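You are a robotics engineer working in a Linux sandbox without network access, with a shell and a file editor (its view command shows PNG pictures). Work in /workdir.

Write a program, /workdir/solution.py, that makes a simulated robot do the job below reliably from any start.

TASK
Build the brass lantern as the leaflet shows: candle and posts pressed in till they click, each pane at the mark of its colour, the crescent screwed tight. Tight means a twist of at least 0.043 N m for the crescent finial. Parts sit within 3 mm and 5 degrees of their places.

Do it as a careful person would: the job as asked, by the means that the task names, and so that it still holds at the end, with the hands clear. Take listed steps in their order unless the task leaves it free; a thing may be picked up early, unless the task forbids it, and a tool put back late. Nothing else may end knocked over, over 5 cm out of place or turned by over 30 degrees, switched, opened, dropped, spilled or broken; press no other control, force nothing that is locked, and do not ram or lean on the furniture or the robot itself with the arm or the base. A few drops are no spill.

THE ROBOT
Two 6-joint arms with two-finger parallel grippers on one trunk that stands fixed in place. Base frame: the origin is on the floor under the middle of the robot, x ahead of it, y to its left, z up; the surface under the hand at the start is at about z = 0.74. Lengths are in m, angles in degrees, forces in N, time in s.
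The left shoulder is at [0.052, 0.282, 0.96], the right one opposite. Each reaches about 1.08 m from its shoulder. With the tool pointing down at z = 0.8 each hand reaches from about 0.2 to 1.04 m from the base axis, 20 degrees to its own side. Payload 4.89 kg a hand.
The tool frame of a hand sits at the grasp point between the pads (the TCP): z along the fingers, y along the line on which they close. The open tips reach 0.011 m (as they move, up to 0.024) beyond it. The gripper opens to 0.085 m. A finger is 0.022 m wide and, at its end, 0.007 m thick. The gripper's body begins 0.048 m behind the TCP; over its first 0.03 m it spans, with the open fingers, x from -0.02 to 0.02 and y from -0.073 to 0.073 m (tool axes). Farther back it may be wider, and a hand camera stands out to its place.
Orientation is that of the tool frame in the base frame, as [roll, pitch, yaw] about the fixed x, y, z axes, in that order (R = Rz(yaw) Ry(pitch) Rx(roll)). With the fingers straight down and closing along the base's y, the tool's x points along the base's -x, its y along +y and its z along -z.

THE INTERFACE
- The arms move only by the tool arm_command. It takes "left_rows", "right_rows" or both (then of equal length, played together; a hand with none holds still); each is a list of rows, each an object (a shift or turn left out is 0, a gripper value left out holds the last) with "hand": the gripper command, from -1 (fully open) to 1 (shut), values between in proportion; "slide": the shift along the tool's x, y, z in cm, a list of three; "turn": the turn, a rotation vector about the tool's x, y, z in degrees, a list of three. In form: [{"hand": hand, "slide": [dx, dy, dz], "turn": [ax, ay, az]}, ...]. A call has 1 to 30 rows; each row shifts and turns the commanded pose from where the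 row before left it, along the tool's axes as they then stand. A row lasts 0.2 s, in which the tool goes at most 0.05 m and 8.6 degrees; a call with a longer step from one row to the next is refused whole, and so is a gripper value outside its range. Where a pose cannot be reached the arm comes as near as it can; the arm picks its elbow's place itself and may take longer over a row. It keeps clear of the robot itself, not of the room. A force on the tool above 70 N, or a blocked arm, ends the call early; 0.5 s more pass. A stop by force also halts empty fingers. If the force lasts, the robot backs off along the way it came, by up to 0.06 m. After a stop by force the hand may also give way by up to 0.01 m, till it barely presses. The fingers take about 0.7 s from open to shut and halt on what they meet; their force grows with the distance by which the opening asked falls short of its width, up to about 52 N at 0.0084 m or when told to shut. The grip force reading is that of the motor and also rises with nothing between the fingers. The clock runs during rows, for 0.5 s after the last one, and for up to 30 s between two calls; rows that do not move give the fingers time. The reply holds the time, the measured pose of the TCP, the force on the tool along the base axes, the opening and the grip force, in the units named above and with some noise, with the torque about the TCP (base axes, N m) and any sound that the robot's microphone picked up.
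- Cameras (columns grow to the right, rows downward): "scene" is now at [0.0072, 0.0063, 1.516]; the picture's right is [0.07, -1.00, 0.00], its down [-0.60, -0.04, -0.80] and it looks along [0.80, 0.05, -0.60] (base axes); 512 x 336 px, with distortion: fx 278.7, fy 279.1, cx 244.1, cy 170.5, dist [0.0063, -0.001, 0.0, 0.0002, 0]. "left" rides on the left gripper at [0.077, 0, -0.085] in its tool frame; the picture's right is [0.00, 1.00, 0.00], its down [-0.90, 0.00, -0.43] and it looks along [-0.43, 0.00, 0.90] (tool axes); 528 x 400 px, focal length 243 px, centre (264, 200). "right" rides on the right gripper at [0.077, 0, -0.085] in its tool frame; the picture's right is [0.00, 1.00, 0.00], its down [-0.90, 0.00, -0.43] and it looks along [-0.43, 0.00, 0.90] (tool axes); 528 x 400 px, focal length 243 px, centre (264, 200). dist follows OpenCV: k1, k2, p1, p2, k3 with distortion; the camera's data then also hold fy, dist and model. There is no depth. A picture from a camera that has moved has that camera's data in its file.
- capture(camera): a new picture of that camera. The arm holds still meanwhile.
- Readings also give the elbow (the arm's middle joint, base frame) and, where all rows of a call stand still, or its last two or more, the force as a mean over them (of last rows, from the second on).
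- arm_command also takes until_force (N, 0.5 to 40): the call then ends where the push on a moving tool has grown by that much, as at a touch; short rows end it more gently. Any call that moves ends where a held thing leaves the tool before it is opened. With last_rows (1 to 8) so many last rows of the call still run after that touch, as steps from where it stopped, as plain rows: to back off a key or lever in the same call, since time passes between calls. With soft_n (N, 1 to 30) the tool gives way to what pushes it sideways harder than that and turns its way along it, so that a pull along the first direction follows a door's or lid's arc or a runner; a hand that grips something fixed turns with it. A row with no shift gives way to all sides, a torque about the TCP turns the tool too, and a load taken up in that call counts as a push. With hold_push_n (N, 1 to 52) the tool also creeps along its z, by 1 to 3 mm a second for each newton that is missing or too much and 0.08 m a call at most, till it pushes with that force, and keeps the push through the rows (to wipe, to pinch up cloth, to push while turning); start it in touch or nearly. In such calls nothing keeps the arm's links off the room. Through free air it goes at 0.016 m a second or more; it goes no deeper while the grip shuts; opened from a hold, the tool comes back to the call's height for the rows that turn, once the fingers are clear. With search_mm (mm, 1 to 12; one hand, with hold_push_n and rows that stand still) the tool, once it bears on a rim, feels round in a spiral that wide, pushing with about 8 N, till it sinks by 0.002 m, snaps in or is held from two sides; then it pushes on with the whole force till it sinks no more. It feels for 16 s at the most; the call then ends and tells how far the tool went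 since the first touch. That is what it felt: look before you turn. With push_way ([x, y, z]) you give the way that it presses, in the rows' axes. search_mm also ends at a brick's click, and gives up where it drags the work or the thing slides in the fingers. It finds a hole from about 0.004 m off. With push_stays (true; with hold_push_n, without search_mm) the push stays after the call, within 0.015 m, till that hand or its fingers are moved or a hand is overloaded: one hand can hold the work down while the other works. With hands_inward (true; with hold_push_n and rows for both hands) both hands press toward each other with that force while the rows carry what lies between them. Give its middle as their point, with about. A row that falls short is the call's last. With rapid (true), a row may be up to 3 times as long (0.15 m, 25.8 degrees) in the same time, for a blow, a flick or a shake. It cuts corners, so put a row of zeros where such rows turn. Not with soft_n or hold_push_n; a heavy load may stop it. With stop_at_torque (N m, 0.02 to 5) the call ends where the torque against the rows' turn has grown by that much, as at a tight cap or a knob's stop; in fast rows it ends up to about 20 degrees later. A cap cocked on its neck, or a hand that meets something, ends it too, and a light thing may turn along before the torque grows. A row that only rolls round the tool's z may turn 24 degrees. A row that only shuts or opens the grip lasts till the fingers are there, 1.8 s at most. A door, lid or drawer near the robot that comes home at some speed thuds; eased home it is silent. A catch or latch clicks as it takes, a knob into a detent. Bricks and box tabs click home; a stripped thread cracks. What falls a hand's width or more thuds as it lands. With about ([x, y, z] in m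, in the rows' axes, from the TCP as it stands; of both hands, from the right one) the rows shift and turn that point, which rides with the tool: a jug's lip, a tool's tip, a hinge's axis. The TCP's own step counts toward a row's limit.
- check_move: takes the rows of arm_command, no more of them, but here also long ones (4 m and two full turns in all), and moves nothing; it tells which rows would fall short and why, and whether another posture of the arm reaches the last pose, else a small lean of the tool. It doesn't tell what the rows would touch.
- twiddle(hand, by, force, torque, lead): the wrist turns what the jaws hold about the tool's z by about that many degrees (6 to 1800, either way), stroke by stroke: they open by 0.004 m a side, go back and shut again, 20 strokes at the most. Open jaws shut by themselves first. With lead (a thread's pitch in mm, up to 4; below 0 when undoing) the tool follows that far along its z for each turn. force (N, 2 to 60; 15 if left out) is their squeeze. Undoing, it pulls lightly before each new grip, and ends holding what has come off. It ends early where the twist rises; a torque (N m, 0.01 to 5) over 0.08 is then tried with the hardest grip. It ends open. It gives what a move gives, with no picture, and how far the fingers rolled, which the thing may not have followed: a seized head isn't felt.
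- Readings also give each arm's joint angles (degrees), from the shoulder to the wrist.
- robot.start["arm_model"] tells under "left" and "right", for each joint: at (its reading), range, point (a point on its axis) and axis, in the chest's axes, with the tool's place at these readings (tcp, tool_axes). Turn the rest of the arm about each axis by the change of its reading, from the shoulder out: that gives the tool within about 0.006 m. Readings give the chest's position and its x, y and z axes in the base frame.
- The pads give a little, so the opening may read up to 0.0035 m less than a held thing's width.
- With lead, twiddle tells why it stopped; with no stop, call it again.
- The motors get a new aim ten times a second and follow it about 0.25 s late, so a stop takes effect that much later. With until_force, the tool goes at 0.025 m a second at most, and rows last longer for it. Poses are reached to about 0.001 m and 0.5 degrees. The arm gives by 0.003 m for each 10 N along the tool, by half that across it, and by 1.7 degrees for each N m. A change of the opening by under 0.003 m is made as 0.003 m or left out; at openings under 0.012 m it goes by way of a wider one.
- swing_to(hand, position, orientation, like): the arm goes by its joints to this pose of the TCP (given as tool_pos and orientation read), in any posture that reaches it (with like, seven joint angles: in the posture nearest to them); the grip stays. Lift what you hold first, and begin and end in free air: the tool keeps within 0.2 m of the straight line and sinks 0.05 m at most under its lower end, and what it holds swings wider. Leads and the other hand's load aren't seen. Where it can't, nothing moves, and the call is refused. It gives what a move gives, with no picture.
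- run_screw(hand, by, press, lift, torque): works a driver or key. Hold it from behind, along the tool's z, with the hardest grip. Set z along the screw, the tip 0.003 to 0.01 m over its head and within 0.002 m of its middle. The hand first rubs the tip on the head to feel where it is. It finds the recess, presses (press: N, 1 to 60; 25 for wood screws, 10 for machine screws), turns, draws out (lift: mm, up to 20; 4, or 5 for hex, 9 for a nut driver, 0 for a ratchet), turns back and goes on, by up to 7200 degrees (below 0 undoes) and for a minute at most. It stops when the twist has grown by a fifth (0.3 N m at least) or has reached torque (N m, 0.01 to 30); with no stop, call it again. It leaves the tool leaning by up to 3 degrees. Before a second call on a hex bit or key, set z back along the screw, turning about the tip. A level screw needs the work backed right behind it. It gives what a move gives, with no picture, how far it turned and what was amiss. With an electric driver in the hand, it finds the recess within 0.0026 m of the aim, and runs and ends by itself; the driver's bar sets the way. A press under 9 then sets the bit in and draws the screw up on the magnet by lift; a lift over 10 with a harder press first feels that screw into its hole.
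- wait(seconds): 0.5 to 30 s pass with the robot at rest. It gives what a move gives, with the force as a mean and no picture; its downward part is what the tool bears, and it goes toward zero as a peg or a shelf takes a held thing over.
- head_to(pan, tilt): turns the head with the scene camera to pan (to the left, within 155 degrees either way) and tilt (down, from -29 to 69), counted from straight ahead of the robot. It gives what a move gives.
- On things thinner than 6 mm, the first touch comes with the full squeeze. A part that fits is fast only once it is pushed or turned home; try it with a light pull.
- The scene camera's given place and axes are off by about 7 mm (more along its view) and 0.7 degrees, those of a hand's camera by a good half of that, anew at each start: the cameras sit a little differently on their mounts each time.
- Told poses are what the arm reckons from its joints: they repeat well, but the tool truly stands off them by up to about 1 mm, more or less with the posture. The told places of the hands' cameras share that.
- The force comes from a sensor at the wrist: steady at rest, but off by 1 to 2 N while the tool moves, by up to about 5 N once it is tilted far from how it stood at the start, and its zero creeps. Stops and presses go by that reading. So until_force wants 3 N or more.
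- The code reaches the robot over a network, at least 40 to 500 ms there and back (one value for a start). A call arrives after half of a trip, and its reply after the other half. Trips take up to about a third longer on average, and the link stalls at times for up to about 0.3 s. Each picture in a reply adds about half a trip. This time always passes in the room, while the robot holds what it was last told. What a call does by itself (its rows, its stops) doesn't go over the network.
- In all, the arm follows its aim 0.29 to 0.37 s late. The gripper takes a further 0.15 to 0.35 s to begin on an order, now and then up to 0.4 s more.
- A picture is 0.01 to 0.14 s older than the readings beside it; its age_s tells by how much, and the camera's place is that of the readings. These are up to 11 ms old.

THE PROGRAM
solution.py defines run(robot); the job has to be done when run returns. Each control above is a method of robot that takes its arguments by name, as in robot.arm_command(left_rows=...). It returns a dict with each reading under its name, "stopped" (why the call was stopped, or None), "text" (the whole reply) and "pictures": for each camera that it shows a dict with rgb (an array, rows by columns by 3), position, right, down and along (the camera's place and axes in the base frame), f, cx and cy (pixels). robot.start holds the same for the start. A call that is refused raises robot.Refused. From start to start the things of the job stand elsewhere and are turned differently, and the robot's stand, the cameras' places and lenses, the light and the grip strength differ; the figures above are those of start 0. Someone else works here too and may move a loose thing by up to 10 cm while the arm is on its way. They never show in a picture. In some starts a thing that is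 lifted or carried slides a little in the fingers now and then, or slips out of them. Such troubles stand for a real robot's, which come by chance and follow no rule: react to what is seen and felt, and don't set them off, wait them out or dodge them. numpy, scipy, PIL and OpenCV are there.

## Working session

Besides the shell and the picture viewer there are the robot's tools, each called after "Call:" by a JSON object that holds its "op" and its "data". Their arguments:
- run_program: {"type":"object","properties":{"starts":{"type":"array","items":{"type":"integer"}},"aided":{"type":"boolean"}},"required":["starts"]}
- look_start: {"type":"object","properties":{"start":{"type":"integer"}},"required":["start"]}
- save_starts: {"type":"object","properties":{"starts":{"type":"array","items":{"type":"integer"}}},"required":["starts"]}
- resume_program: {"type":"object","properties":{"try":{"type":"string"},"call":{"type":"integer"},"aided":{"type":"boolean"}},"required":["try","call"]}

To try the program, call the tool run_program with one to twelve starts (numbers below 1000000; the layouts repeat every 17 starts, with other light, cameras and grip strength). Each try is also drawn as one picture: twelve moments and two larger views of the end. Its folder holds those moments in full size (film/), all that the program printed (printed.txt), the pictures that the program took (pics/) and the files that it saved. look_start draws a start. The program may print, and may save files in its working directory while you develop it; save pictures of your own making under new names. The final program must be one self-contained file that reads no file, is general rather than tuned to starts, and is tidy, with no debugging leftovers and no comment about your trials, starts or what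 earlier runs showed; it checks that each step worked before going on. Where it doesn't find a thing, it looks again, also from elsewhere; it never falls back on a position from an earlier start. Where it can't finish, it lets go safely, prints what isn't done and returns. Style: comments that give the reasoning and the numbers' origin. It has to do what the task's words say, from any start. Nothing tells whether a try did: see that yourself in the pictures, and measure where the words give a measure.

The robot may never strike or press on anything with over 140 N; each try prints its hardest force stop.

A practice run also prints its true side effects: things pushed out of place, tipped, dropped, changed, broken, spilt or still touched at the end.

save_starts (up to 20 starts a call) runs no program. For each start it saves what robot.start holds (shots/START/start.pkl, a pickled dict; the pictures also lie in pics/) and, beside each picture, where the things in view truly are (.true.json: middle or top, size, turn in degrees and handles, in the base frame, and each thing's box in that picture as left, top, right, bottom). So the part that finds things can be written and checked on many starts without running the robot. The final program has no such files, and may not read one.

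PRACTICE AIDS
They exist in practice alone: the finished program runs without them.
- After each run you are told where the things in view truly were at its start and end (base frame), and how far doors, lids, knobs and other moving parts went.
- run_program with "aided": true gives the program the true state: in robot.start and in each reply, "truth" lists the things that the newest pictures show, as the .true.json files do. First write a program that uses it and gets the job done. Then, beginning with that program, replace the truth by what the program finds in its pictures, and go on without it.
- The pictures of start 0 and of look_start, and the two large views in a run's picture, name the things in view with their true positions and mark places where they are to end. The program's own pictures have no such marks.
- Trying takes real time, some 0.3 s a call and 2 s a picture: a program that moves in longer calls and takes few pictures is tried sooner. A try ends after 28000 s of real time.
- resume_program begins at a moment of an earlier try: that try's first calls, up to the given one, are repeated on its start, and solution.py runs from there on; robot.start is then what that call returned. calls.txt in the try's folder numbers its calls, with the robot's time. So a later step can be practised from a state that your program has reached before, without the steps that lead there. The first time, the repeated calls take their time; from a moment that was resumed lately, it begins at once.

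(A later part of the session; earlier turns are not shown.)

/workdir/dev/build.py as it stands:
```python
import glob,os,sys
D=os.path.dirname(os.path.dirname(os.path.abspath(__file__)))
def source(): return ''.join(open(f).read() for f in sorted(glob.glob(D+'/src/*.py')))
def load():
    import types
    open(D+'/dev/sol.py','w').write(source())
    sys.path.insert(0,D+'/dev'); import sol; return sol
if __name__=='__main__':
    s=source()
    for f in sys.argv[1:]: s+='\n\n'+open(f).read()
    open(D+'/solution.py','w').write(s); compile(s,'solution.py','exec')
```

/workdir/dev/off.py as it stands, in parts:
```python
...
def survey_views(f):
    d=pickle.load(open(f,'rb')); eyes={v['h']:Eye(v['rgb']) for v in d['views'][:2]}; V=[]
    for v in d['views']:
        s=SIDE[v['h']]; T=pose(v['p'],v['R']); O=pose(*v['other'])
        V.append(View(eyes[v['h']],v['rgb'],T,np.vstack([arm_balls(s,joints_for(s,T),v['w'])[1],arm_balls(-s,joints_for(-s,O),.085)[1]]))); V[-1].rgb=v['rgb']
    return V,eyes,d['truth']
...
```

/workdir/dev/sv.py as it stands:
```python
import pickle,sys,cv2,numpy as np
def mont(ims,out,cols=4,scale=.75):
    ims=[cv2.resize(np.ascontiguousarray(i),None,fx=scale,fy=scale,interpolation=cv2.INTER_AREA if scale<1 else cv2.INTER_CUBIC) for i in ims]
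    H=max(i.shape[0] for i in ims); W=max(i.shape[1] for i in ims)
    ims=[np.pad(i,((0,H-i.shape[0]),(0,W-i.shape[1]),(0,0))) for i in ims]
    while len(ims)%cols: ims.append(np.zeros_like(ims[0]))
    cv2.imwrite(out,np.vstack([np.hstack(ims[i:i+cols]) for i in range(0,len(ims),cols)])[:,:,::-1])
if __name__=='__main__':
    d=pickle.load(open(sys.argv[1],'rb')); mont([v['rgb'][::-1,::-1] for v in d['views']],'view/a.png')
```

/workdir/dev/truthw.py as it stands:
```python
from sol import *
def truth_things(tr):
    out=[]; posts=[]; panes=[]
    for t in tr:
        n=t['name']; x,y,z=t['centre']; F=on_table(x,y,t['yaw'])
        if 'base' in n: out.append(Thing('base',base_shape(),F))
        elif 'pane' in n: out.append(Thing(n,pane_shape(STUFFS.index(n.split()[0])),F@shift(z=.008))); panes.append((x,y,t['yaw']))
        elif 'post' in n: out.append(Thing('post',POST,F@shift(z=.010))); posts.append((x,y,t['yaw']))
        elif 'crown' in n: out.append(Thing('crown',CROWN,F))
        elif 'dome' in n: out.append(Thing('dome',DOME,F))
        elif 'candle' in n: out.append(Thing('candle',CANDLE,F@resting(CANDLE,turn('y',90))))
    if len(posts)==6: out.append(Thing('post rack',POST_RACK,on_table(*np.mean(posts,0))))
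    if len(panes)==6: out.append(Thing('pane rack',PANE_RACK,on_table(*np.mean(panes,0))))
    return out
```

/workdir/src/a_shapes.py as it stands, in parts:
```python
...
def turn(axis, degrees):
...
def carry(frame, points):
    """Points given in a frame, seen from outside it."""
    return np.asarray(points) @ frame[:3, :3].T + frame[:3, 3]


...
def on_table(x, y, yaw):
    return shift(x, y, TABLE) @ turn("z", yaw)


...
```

View /workdir/view/a.png

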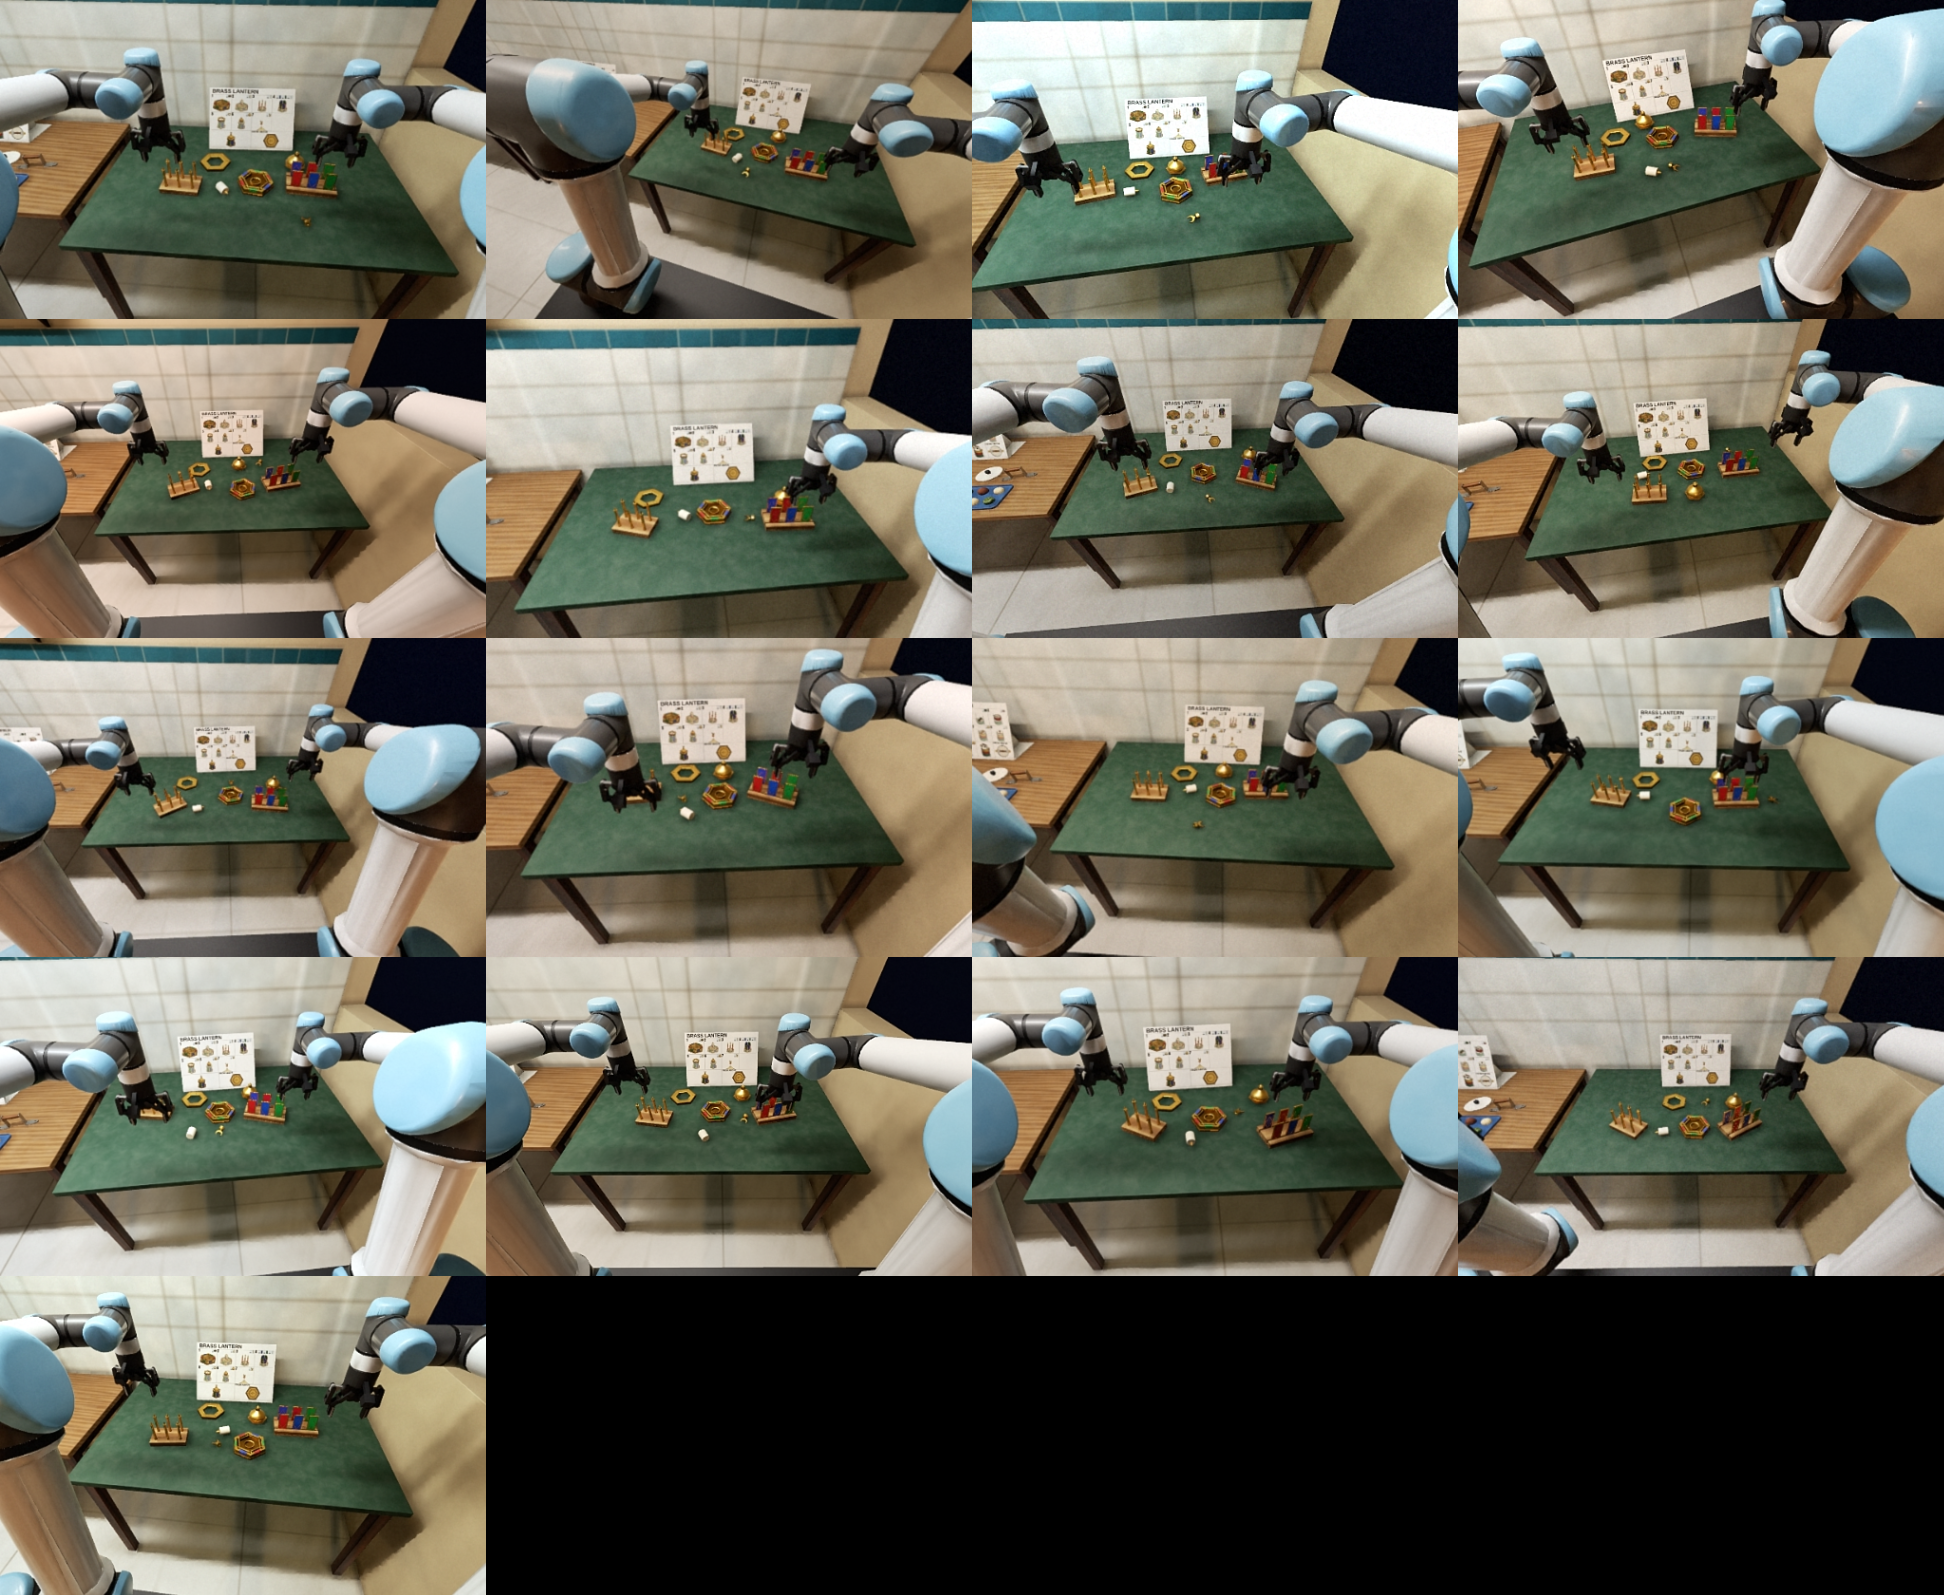

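```bash
cd /workdir/dev; python - <<'E'
from off import *
import json
from scipy.optimize import least_squares
for i in range(17):
    d=pickle.load(open(f'../shots/{i}/start.pkl','rb')); P=d['pictures']['scene']; rgb=P['rgb']
    if i==0: print({k:v for k,v in P.items() if k!='rgb'})
# hand-read corners in the montage (scale .95, tile 486x319): tl,tr,br,bl
C={0:[(209,88),(294,89),(290,149),(211,148)],3:[(1574,58),(1684,50),(1693,116),(1605,123)],5:[(670,424),(756,425),(752,481),(673,484)],9:[(659,700),(747,700),(744,761),(662,762)],14:[(1142,1025),(1231,1026),(1230,1088),(1149,1090)],16:[(197,1342),(276,1344),(272,1402),(197,1399)]}
for i,c in C.items():
    d=pickle.load(open(f'../shots/{i}/start.pkl','rb')); P=d['pictures']['scene']
    c=(np.array(c,float)-[486*(i%4),319*(i//4)])/.95
    K=np.array([[P['f'],0,P['cx']],[0,P['fy'],P['cy']],[0,0,1]]); u=cv2.undistortPoints(c[:,None],K,np.array(P['dist'],float))[:,0]
    R=np.array([P['right'],P['down'],P['along']]).T
    def f(p):
        x,y,yaw,w,h,lean=p; F=on_table(x,y,yaw)@turn('y',lean)
        L=(carry(F,[(0,w/2,h),(0,-w/2,h),(0,-w/2,0),(0,w/2,0)])-P['position'])@R
        return (L[:,:2]/L[:,2:]-u).ravel()*280
    r=least_squares(f,[1.1,0,0,.4,.3,20]); print(i,r.x,r.cost)
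V,eyes,tr=survey_views('../runs/016_start17/survey.pkl')
mont([v.rgb[::-1,::-1] for v in V],'../view/a.png',4,.9)
E
```

```text
{'position': array([0.01, 0.01, 1.52]), 'right': array([ 0.07, -1.  ,  0.  ]), 'down': array([-0.6 , -0.04, -0.8 ]), 'along': array([ 0.8 ,  0.05, -0.6 ]), 'f': 278.7, 'cx': 244.1, 'cy': 170.5, 'fy': 279.1, 'dist': array([ 0.01, -0.  ,  0.  ,  0.  ,  0.  ]), 'model': 'radial', 'age_s': 0.042}
0 [ 1.16 -0.01  2.89  0.41  0.3  19.66] 0.33931541170038293
3 [  1.11  -0.15 -12.62   0.44   0.4  -15.1 ] 45.08762583133436
5 [ 1.12 -0.08 -3.84  0.42  0.3  13.42] 2.9754233476566823
9 [ 1.12  0.03 -2.11  0.42  0.29 26.82] 0.8351324988025752
14 [ 1.09  0.01 -1.28  0.4   0.3  17.28] 1.6914632023483192
16 [ 1.15  0.13  2.44  0.43  0.31 29.63] 0.011502953118950098
```

View /workdir/view/a.png

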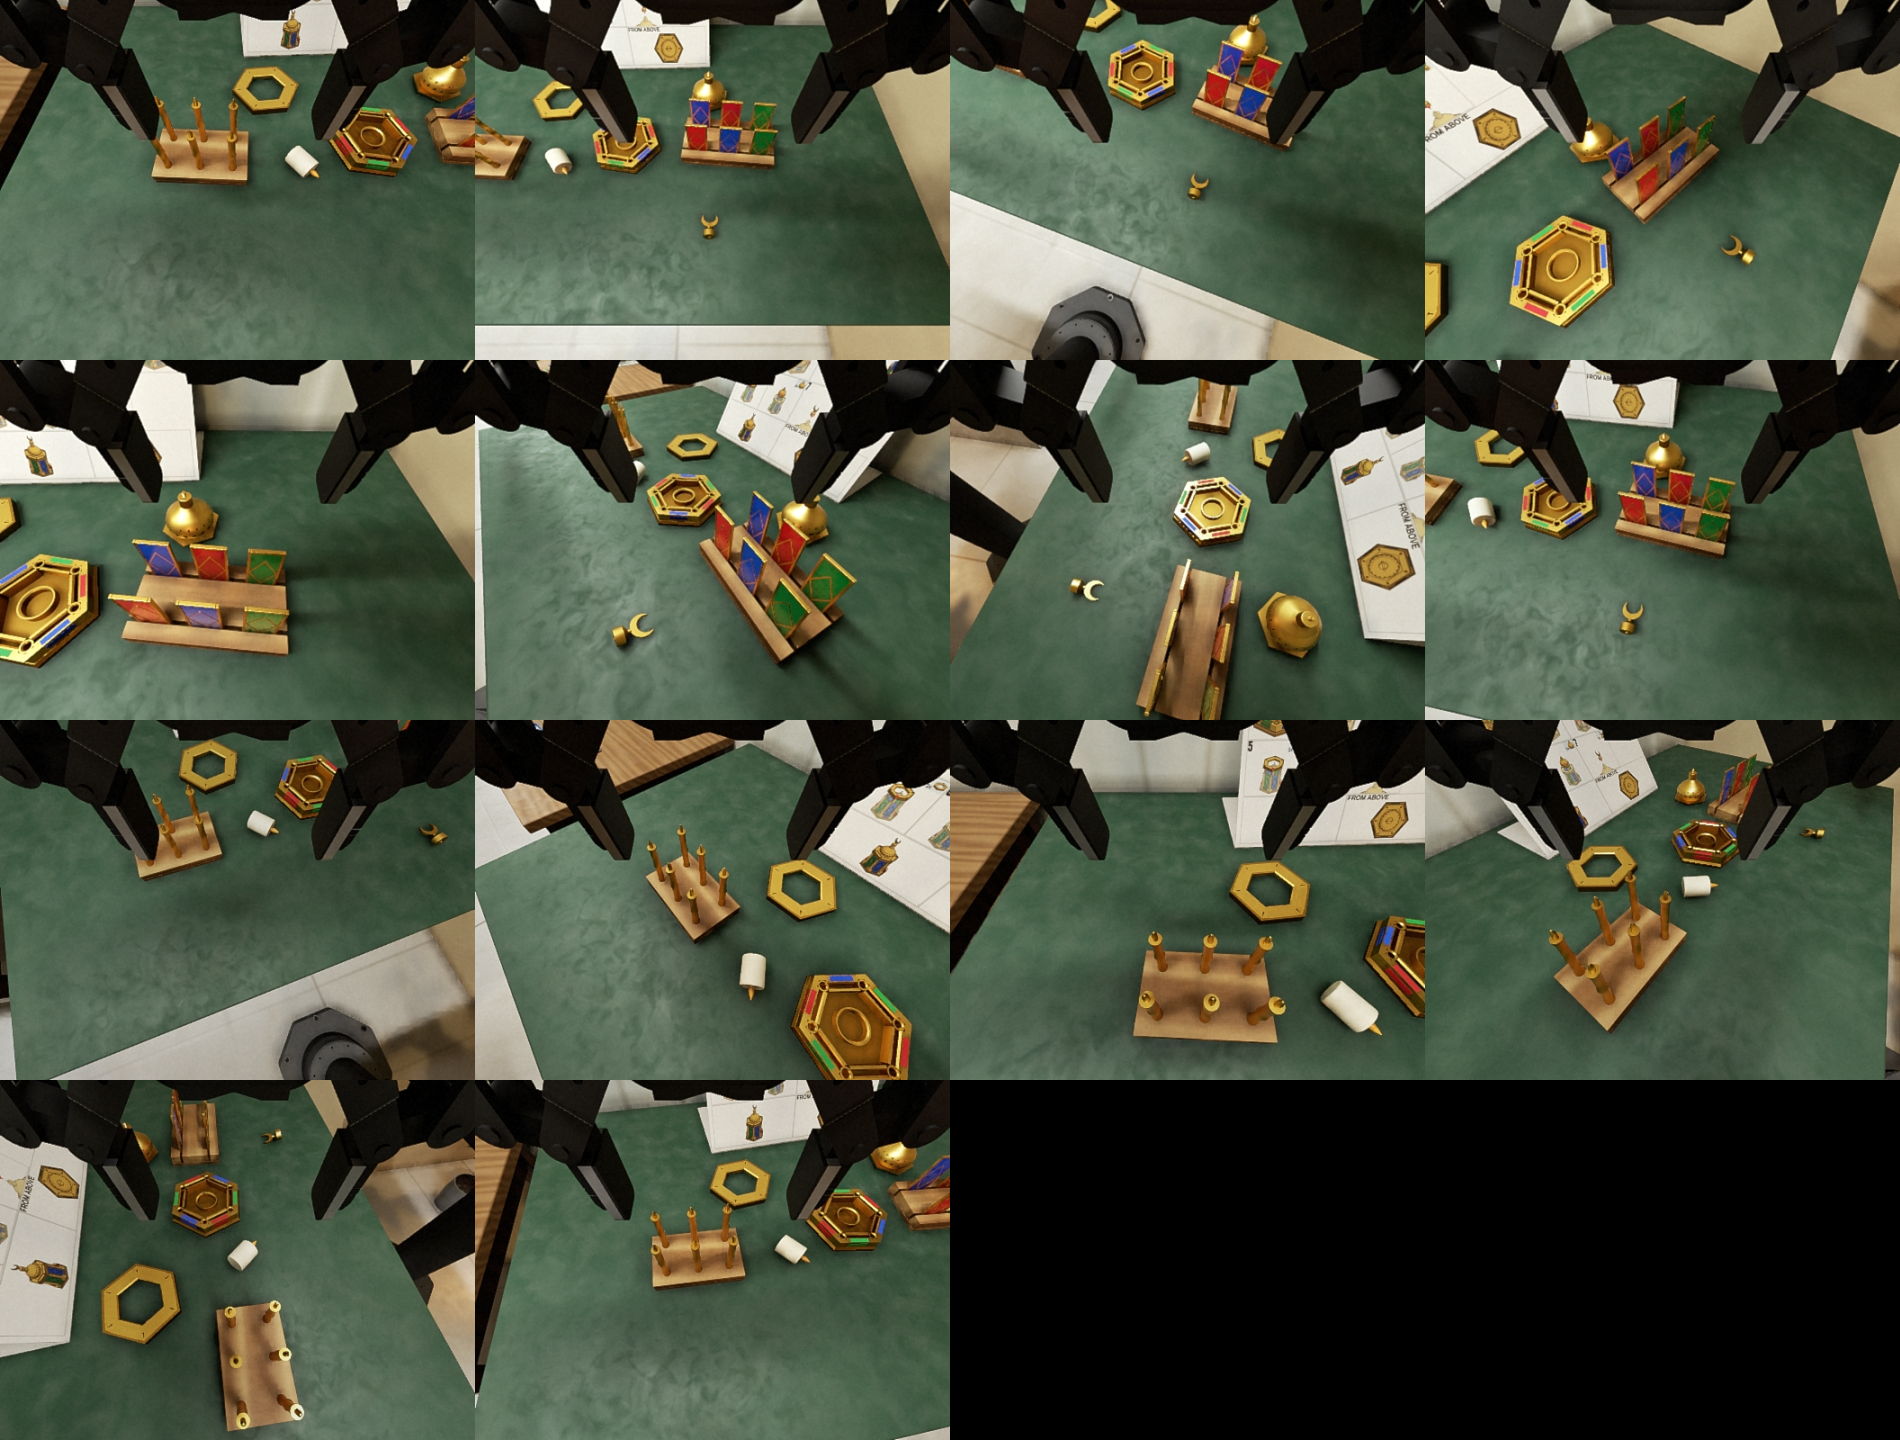

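```bash
cd /workdir/dev; python - <<'E'
from off import *
ims=[]
for i in (16,14,1,3):
    d=pickle.load(open(f'../shots/{i}/start.pkl','rb')); P=d['pictures']['scene']
    K=np.array([[P['f'],0,P['cx']],[0,P['fy'],P['cy']],[0,0,1]]); R=np.array([P['right'],P['down'],P['along']]).T
    im=cv2.resize(P['rgb'],None,fx=2,fy=2,interpolation=cv2.INTER_CUBIC)
    for z,col in ((0,(255,0,0)),(.74,(0,255,255))):
      for y in (-.5,-.6,-.7,-.8,-.9):
        pts=np.array([(x,y,z) for x in np.arange(.3,1.5,.05)]); L=(pts-P['position'])@R
        u=cv2.projectPoints(L,np.zeros(3),np.zeros(3),K,np.array(P['dist'],float))[0][:,0]
        for q in u: cv2.circle(im,tuple((q*2).astype(int)),1,col,-1)
    ims.append(im)
mont(ims,'../view/a.png',2,.9)
E
```

```text
(no output)
```

View /workdir/view/a.png

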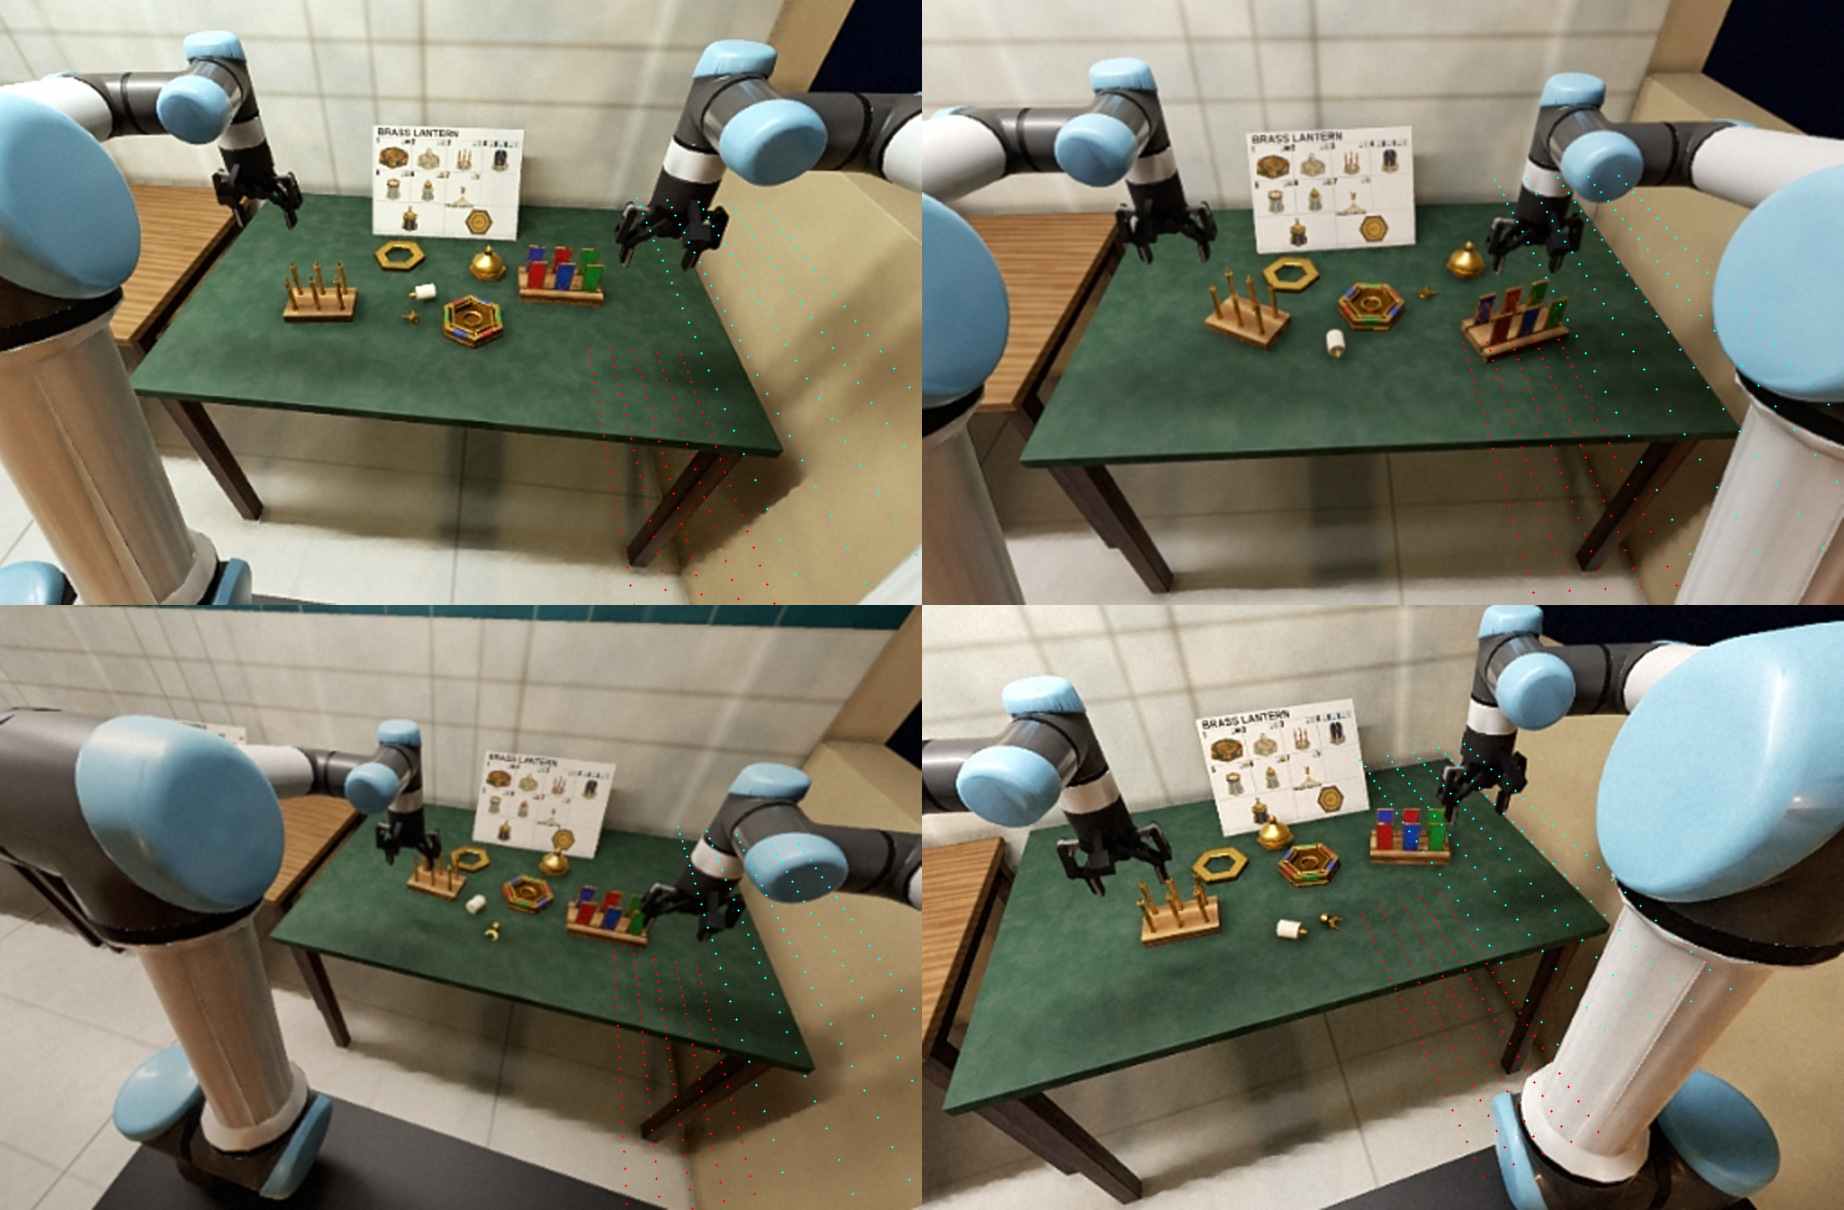

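```bash
cd /workdir/dev; python - <<'E'
import pickle,glob,numpy as np
for i in range(17):
    d=pickle.load(open(f'../shots/{i}/start.pkl','rb'))
    print(i,[(P['f'],P['cx'],P['cy'],P['rgb'].shape,P.get('dist')) for k,P in d['pictures'].items() if k!='scene'],d['left_tool_pos'],d['right_tool_pos'],d['left_orientation'],d['right_orientation'],d['chest position'])
d=pickle.load(open('../runs/011_start15/ho_B4.pkl','rb'))
print({k:v for k,v in d.items() if k not in('pictures','truth','text')}); print({k:v for k,v in list(d['pictures'].values())[0].items() if k!='rgb'})
E
tail -30 ../runs/015_start15/printed.txt | cut -c1-330; grep -h -o "stop [A-Za-z].*" ../runs/*/printed.txt | cut -c1-200 | sort | uniq -c | sort -rn | head -20
```

```text
0 [(243.0, 264.0, 200.0, (400, 528, 3), None), (243.0, 264.0, 200.0, (400, 528, 3), None)] [0.6108, 0.2541, 1.0495] [0.665, -0.2573, 1.0213] [-180.0, 0.1, -180.0] [-180.0, 0.0, -180.0] [-0.0001, -0.0, 0.96]
1 [(243.0, 264.0, 200.0, (400, 528, 3), None), (243.0, 264.0, 200.0, (400, 528, 3), None)] [0.6213, 0.2861, 0.9874] [0.5572, -0.2586, 0.9965] [-180.0, -0.1, 179.9] [-180.0, 0.0, -180.0] [-0.0002, -0.0001, 0.96]
2 [(243.0, 264.0, 200.0, (400, 528, 3), None), (243.0, 264.0, 200.0, (400, 528, 3), None)] [0.5691, 0.2968, 1.0384] [0.5206, -0.2078, 1.0546] [-180.0, 0.1, -180.0] [180.0, 0.0, -180.0] [0.0002, 0.0001, 0.96]
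3 [(243.0, 264.0, 200.0, (400, 528, 3), None), (243.0, 264.0, 200.0, (400, 528, 3), None)] [0.6396, 0.1472, 1.0118] [0.587, -0.4271, 1.052] [180.0, 0.0, -180.0] [179.9, 0.0, 180.0] [-0.0001, -0.0, 0.9601]
4 [(243.0, 264.0, 200.0, (400, 528, 3), None), (243.0, 264.0, 200.0, (400, 528, 3), None)] [0.6417, 0.3116, 1.0403] [0.5721, -0.2926, 1.0857] [180.0, 0.1, 179.8] [-180.0, 0.0, 180.0] [-0.0001, -0.0001, 0.96]
5 [(243.0, 264.0, 200.0, (400, 528, 3), None), (243.0, 264.0, 200.0, (400, 528, 3), None)] [0.4088, 0.5934, 1.0315] [0.6211, -0.3471, 1.0036] [-180.0, 0.1, -179.9] [180.0, 0.0, -180.0] [-0.0, 0.0001, 0.9602]
6 [(243.0, 264.0, 200.0, (400, 528, 3), None), (243.0, 264.0, 200.0, (400, 528, 3), None)] [0.5218, 0.2049, 1.0886] [0.5299, -0.2734, 1.0198] [180.0, 0.0, 180.0] [179.9, -0.1, -180.0] [-0.0001, 0.0, 0.9599]
7 [(243.0, 264.0, 200.0, (400, 528, 3), None), (243.0, 264.0, 200.0, (400, 528, 3), None)] [0.6178, 0.1822, 0.9922] [0.6278, -0.4807, 1.0697] [180.0, -0.1, -179.9] [179.9, 0.0, 179.8] [0.0, 0.0, 0.9601]
8 [(243.0, 264.0, 200.0, (400, 528, 3), None), (243.0, 264.0, 200.0, (400, 528, 3), None)] [0.6291, 0.3539, 0.9899] [0.6867, -0.3394, 1.0126] [-180.0, 0.0, -180.0] [180.0, 0.0, 180.0] [0.0, -0.0002, 0.96]
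9 [(243.0, 264.0, 200.0, (400, 528, 3), None), (243.0, 264.0, 200.0, (400, 528, 3), None)] [0.5247, 0.1969, 1.014] [0.5789, -0.2383, 1.0732] [-180.0, 0.0, -180.0] [-180.0, 0.0, -180.0] [-0.0002, 0.0002, 0.9601]
10 [(243.0, 264.0, 200.0, (400, 528, 3), None), (243.0, 264.0, 200.0, (400, 528, 3), None)] [0.3844, 0.622, 1.0185] [0.523, -0.2014, 1.0537] [-180.0, 0.0, 180.0] [180.0, 0.0, 180.0] [-0.0, 0.0001, 0.9598]
11 [(243.0, 264.0, 200.0, (400, 528, 3), None), (243.0, 264.0, 200.0, (400, 528, 3), None)] [0.6278, 0.4018, 1.0854] [0.625, -0.1466, 1.0383] [-180.0, 0.0, 180.0] [180.0, 0.0, 180.0] [0.0, 0.0, 0.96]
12 [(243.0, 264.0, 200.0, (400, 528, 3), None), (243.0, 264.0, 200.0, (400, 528, 3), None)] [0.5252, 0.1962, 1.0491] [0.6694, -0.3007, 0.9841] [180.0, 0.0, -180.0] [-180.0, -0.1, 180.0] [0.0, -0.0, 0.9601]
13 [(243.0, 264.0, 200.0, (400, 528, 3), None), (243.0, 264.0, 200.0, (400, 528, 3), None)] [0.6474, 0.308, 1.0332] [0.5836, -0.1993, 1.0097] [180.0, 0.0, 180.0] [-180.0, 0.0, 180.0] [-0.0001, 0.0, 0.9599]
14 [(243.0, 264.0, 200.0, (400, 528, 3), None), (243.0, 264.0, 200.0, (400, 528, 3), None)] [0.6951, 0.2791, 1.0303] [0.6594, -0.3036, 1.0144] [-180.0, 0.0, 180.0] [180.0, 0.0, 180.0] [0.0, 0.0001, 0.9601]
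15 [(243.0, 264.0, 200.0, (400, 528, 3), None), (243.0, 264.0, 200.0, (400, 528, 3), None)] [0.3908, 0.6177, 1.0257] [0.5987, -0.3141, 1.0543] [180.0, 0.0, 180.0] [-180.0, 0.0, 179.9] [0.0002, 0.0, 0.9601]
16 [(243.0, 264.0, 200.0, (400, 528, 3), None), (243.0, 264.0, 200.0, (400, 528, 3), None)] [0.6845, 0.4044, 1.0492] [0.6104, -0.2659, 1.0688] [180.0, 0.0, 180.0] [-180.0, 0.0, 180.0] [0.0, 0.0, 0.9599]
{'stopped': None, 'clock': 516.9, 'left_tool_pos': [0.5599, 0.0311, 1.0116], 'left_orientation': [-134.9, 0.0, -179.8], 'left_ft_force': [-0.7, 0.2, -0.7], 'left_ft_torque': [-0.12, -0.17, 0.1], 'left_width': 0.004, 'left_finger_force': 34.3, 'left_joint angles': [9.3, 13.2, 0.0, 108.8, 131.4, 45.6, 13.3], 'left_elbow': [0.154, 0.3968, 1.3741], 'right_tool_pos': [0.5607, -0.05, 1.0662], 'right_orientation': [-179.9, 31.1, -89.7], 'right_ft_force': [1.0, 1.0, -0.6], 'right_ft_torque': [-0.1, 0.19, 0.06], 'right_width': 0.0452, 'right_finger_force': 0.0, 'right_joint angles': [12.1, 9.3, 0.0, 98.3, 114.6, 59.6, -76.3], 'right_elbow': [0.1251, -0.3991, 1.3791], "right joints allow a turn about the tool's z of": [250.0, -90.0], 'chest position': [0.0003, 0.0, 0.9601], 'chest axes': [[1.0, 0.0, -0.0001], [0.0, 1.0, 0.0], [0.0001, 0.0, 1.0]], 'head pan, tilt': [-0.5, 42.4], 'stops so far': '3, the hardest at 74 N', 'taken': ''}
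{'position': array([0.4825, 0.0906, 1.0708]), 'right': array([-0.004 ,  0.7058, -0.7084]), 'down': array([0.9009, 0.31  , 0.3038]), 'along': array([ 0.434 , -0.637 , -0.6371]), 'f': 243.0, 'cx': 264.0, 'cy': 200.0, 'age_s': 0.033}
-67.7
grip 0.0450 t 671.5 pos [0.7532, -0.0365, 0.9741] [179.9, 0.2, 88.2] F [0.7, -0.3, -0.6] T [0.0, 0.06, 0.01] w 0.0448 0.1 stop  {}
grip 0.0000 t 675.7 pos [0.7533, -0.0365, 0.9741] [-179.9, -0.2, -91.8] F [0.8, -0.1, 1.3] T [-0.04, 0.06, -0.01] w 0.004 35.4 stop  {}
turn t 680.0 pos [0.7534, -0.0365, 0.9736] [179.9, -0.1, 87.9] F [0.8, 0.3, 2.7] T [-0.06, 0.08, -0.03] w 0.004 34.6 stop  {}
still t 681.9 pos [0.7534, -0.0365, 0.9736] [179.9, -0.1, 87.9] F [0.7, 0.4, 2.7] T [-0.07, 0.05, -0.04] w 0.004 35.0 stop  {}
-68.0
grip 0.0450 t 683.2 pos [0.7536, -0.0366, 0.9729] [179.9, -0.1, 87.9] F [0.8, 0.3, 0.2] T [-0.07, 0.09, -0.03] w 0.0448 0.0 stop  {}
grip 0.0000 t 687.5 pos [0.7532, -0.0362, 0.9738] [180.0, 0.2, -91.8] F [1.0, -0.1, 1.5] T [0.04, 0.16, 0.0] w 0.004 34.8 stop  {}
turn t 691.8 pos [0.7532, -0.0366, 0.9733] [-179.9, 0.1, 88.0] F [0.5, -0.2, 2.4] T [-0.02, 0.08, -0.01] w 0.004 34.9 stop  {}
still t 693.8 pos [0.7532, -0.0366, 0.9734] [-179.9, 0.1, 87.9] F [0.5, -0.3, 2.6] T [0.0, 0.08, -0.01] w 0.004 34.8 stop  {}
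-68.1
grip 0.0450 t 695.3 pos [0.7533, -0.0367, 0.9722] [-179.9, 0.1, 87.9] F [0.2, 0.2, 0.0] T [-0.06, 0.03, 0.01] w 0.0448 0.2 stop  {}
grip 0.0000 t 699.6 pos [0.7535, -0.0363, 0.9732] [-179.9, -0.1, -91.8] F [0.5, -0.7, 1.4] T [0.07, 0.07, -0.03] w 0.004 35.3 stop  {}
turn t 704.7 pos [0.7537, -0.0362, 0.9728] [179.9, 0.0, 87.9] F [0.5, -0.1, 2.5] T [0.01, 0.04, 0.0] w 0.004 34.5 stop  {}
still t 706.6 pos [0.7537, -0.0362, 0.9728] [179.9, 0.0, 88.0] F [0.8, -0.1, 2.5] T [0.01, 0.06, -0.03] w 0.004 35.1 stop  {}
-68.0
grip 0.0450 t 708.1 pos [0.7535, -0.0365, 0.972] [179.9, 0.0, 88.0] F [-0.2, 0.6, -0.5] T [-0.11, -0.05, 0.0] w 0.0448 0.1 stop  {}
grip 0.0000 t 712.1 pos [0.7535, -0.0364, 0.9729] [180.0, 0.1, -91.9] F [0.8, 0.4, 0.9] T [-0.07, 0.11, 0.01] w 0.004 35.0 stop  {}
turn t 716.4 pos [0.7536, -0.0364, 0.9724] [-180.0, 0.1, 87.8] F [-1.3, 0.1, 2.2] T [-0.01, 0.07, 0.02] w 0.004 35.2 stop  {}
still t 718.3 pos [0.7537, -0.0364, 0.9724] [-180.0, 0.1, 87.8] F [-1.4, -0.2, 2.5] T [0.02, 0.1, 0.03] w 0.004 34.4 stop  {}
-68.2
grip 0.0450 t 719.9 pos [0.7536, -0.0364, 0.9718] [-180.0, 0.1, 88.3] F [0.6, 0.4, -0.1] T [-0.09, 0.07, 0.0] w 0.0448 0.0 stop  {}
grip 0.0000 t 723.9 pos [0.7533, -0.0362, 0.9723] [-180.0, 0.1, -91.9] F [-0.1, 0.3, 0.7] T [-0.04, -0.01, 0.01] w 0.004 35.3 stop  {}
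turn t 727.9 pos [0.7529, -0.0363, 0.9719] [-180.0, 0.0, 114.5] F [0.5, 0.6, 0.8] T [-0.03, 0.04, -0.07] w 0.004 34.9 stop stopped in row 17 (left hand): the torqu {}
still t 729.8 pos [0.7528, -0.0364, 0.9719] [-179.9, 0.0, 114.7] F [0.4, 0.6, 0.3] T [-0.02, 0.04, -0.05] w 0.004 34.2 stop  {}
-41.2
inch t 731.6 pos [0.753, -0.0365, 0.9719] [180.0, 0.0, 112.7] F [0.8, 0.0, 0.1] T [0.0, 0.04, -0.02] w 0.004 35.5 stop  {}
inch t 733.3 pos [0.7531, -0.0363, 0.9719] [180.0, 0.0, 110.8] F [0.5, 1.2, 0.3] T [0.0, -0.01, 0.08] w 0.004 34.3 stop  {}
inch t 735.0 pos [0.7533, -0.0359, 0.972] [-180.0, 0.0, 109.5] F [1.6, 1.6, 0.1] T [0.0, 0.06, 0.45] w 0.004 34.4 stop  {}
grip 0.0450 t 736.7 pos [0.7535, -0.0371, 0.9721] [-180.0, 0.0, 109.0] F [0.6, 0.0, 0.1] T [-0.02, 0.08, 0.0] w 0.0448 0.1 stop  {}
     39 stop None {}
     11 stop stopped in row 4 (left hand): the force  {}
      4 stop stopped in row 6 (left hand): the force  {}
      4 stop stopped in row 5 (right hand): the force {'stops so far': '3, the hardest at 74 N'}
      2 stop stopped in row 7 (left hand): the force  {'stops so far': '1, the hardest at 70 N'}
      2 stop stopped in row 4 (right hand): the force {'stops so far': '3, the hardest at 74 N'}
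      2 stop stopped in row 13 (right hand): the forc {'stops so far': '3, the hardest at 74 N'}
      2 stop stopped in row 13 (left hand): the force {'stops so far': '3, the hardest at 74 N'}
      2 stop stopped in row 13 (left hand): the force {'stops so far': '2, the hardest at 74 N'}
      2 stop stopped in row 12 (left hand): the force {'stops so far': '3, the hardest at 74 N'}
      2 stop stopped in row 11 (left hand): the force {}
      1 stop stopped in row 9 (right hand): the force on the tool changed by as much as was asked; the commanded pose now lies on the row's line, as far along as the tool got {'stopped in row 9 (right hand)':
      1 stop stopped in row 9 (left hand): the force  {'heard': 'snap'}
      1 stop stopped in row 8 (right hand): the force on the tool changed by as much as was asked; the commanded pose now lies on the row's line, as far along as the tool got {'stopped in row 8 (right hand)':
      1 stop stopped in row 8 (left hand): the force  {}
      1 stop stopped in row 8 (left hand): the force  {'stops so far': '2, the hardest at 74 N'}
      1 stop stopped in row 7 (left hand): the force  {'stops so far': '3, the hardest at 74 N'}
      1 stop stopped in row 7 (left hand): the force  {'stops so far': '2, the hardest at 74 N'}
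      1 stop stopped in row 6 (right hand): the force on the tool changed by as much as was asked; the commanded pose now lies on the row's line, as far along as the tool got {'stopped in row 6 (right hand)':
      1 stop stopped in row 6 (left hand): the force  {'heard': 'snap', 'stops so far': '2, the hardest at 74 N'}
```

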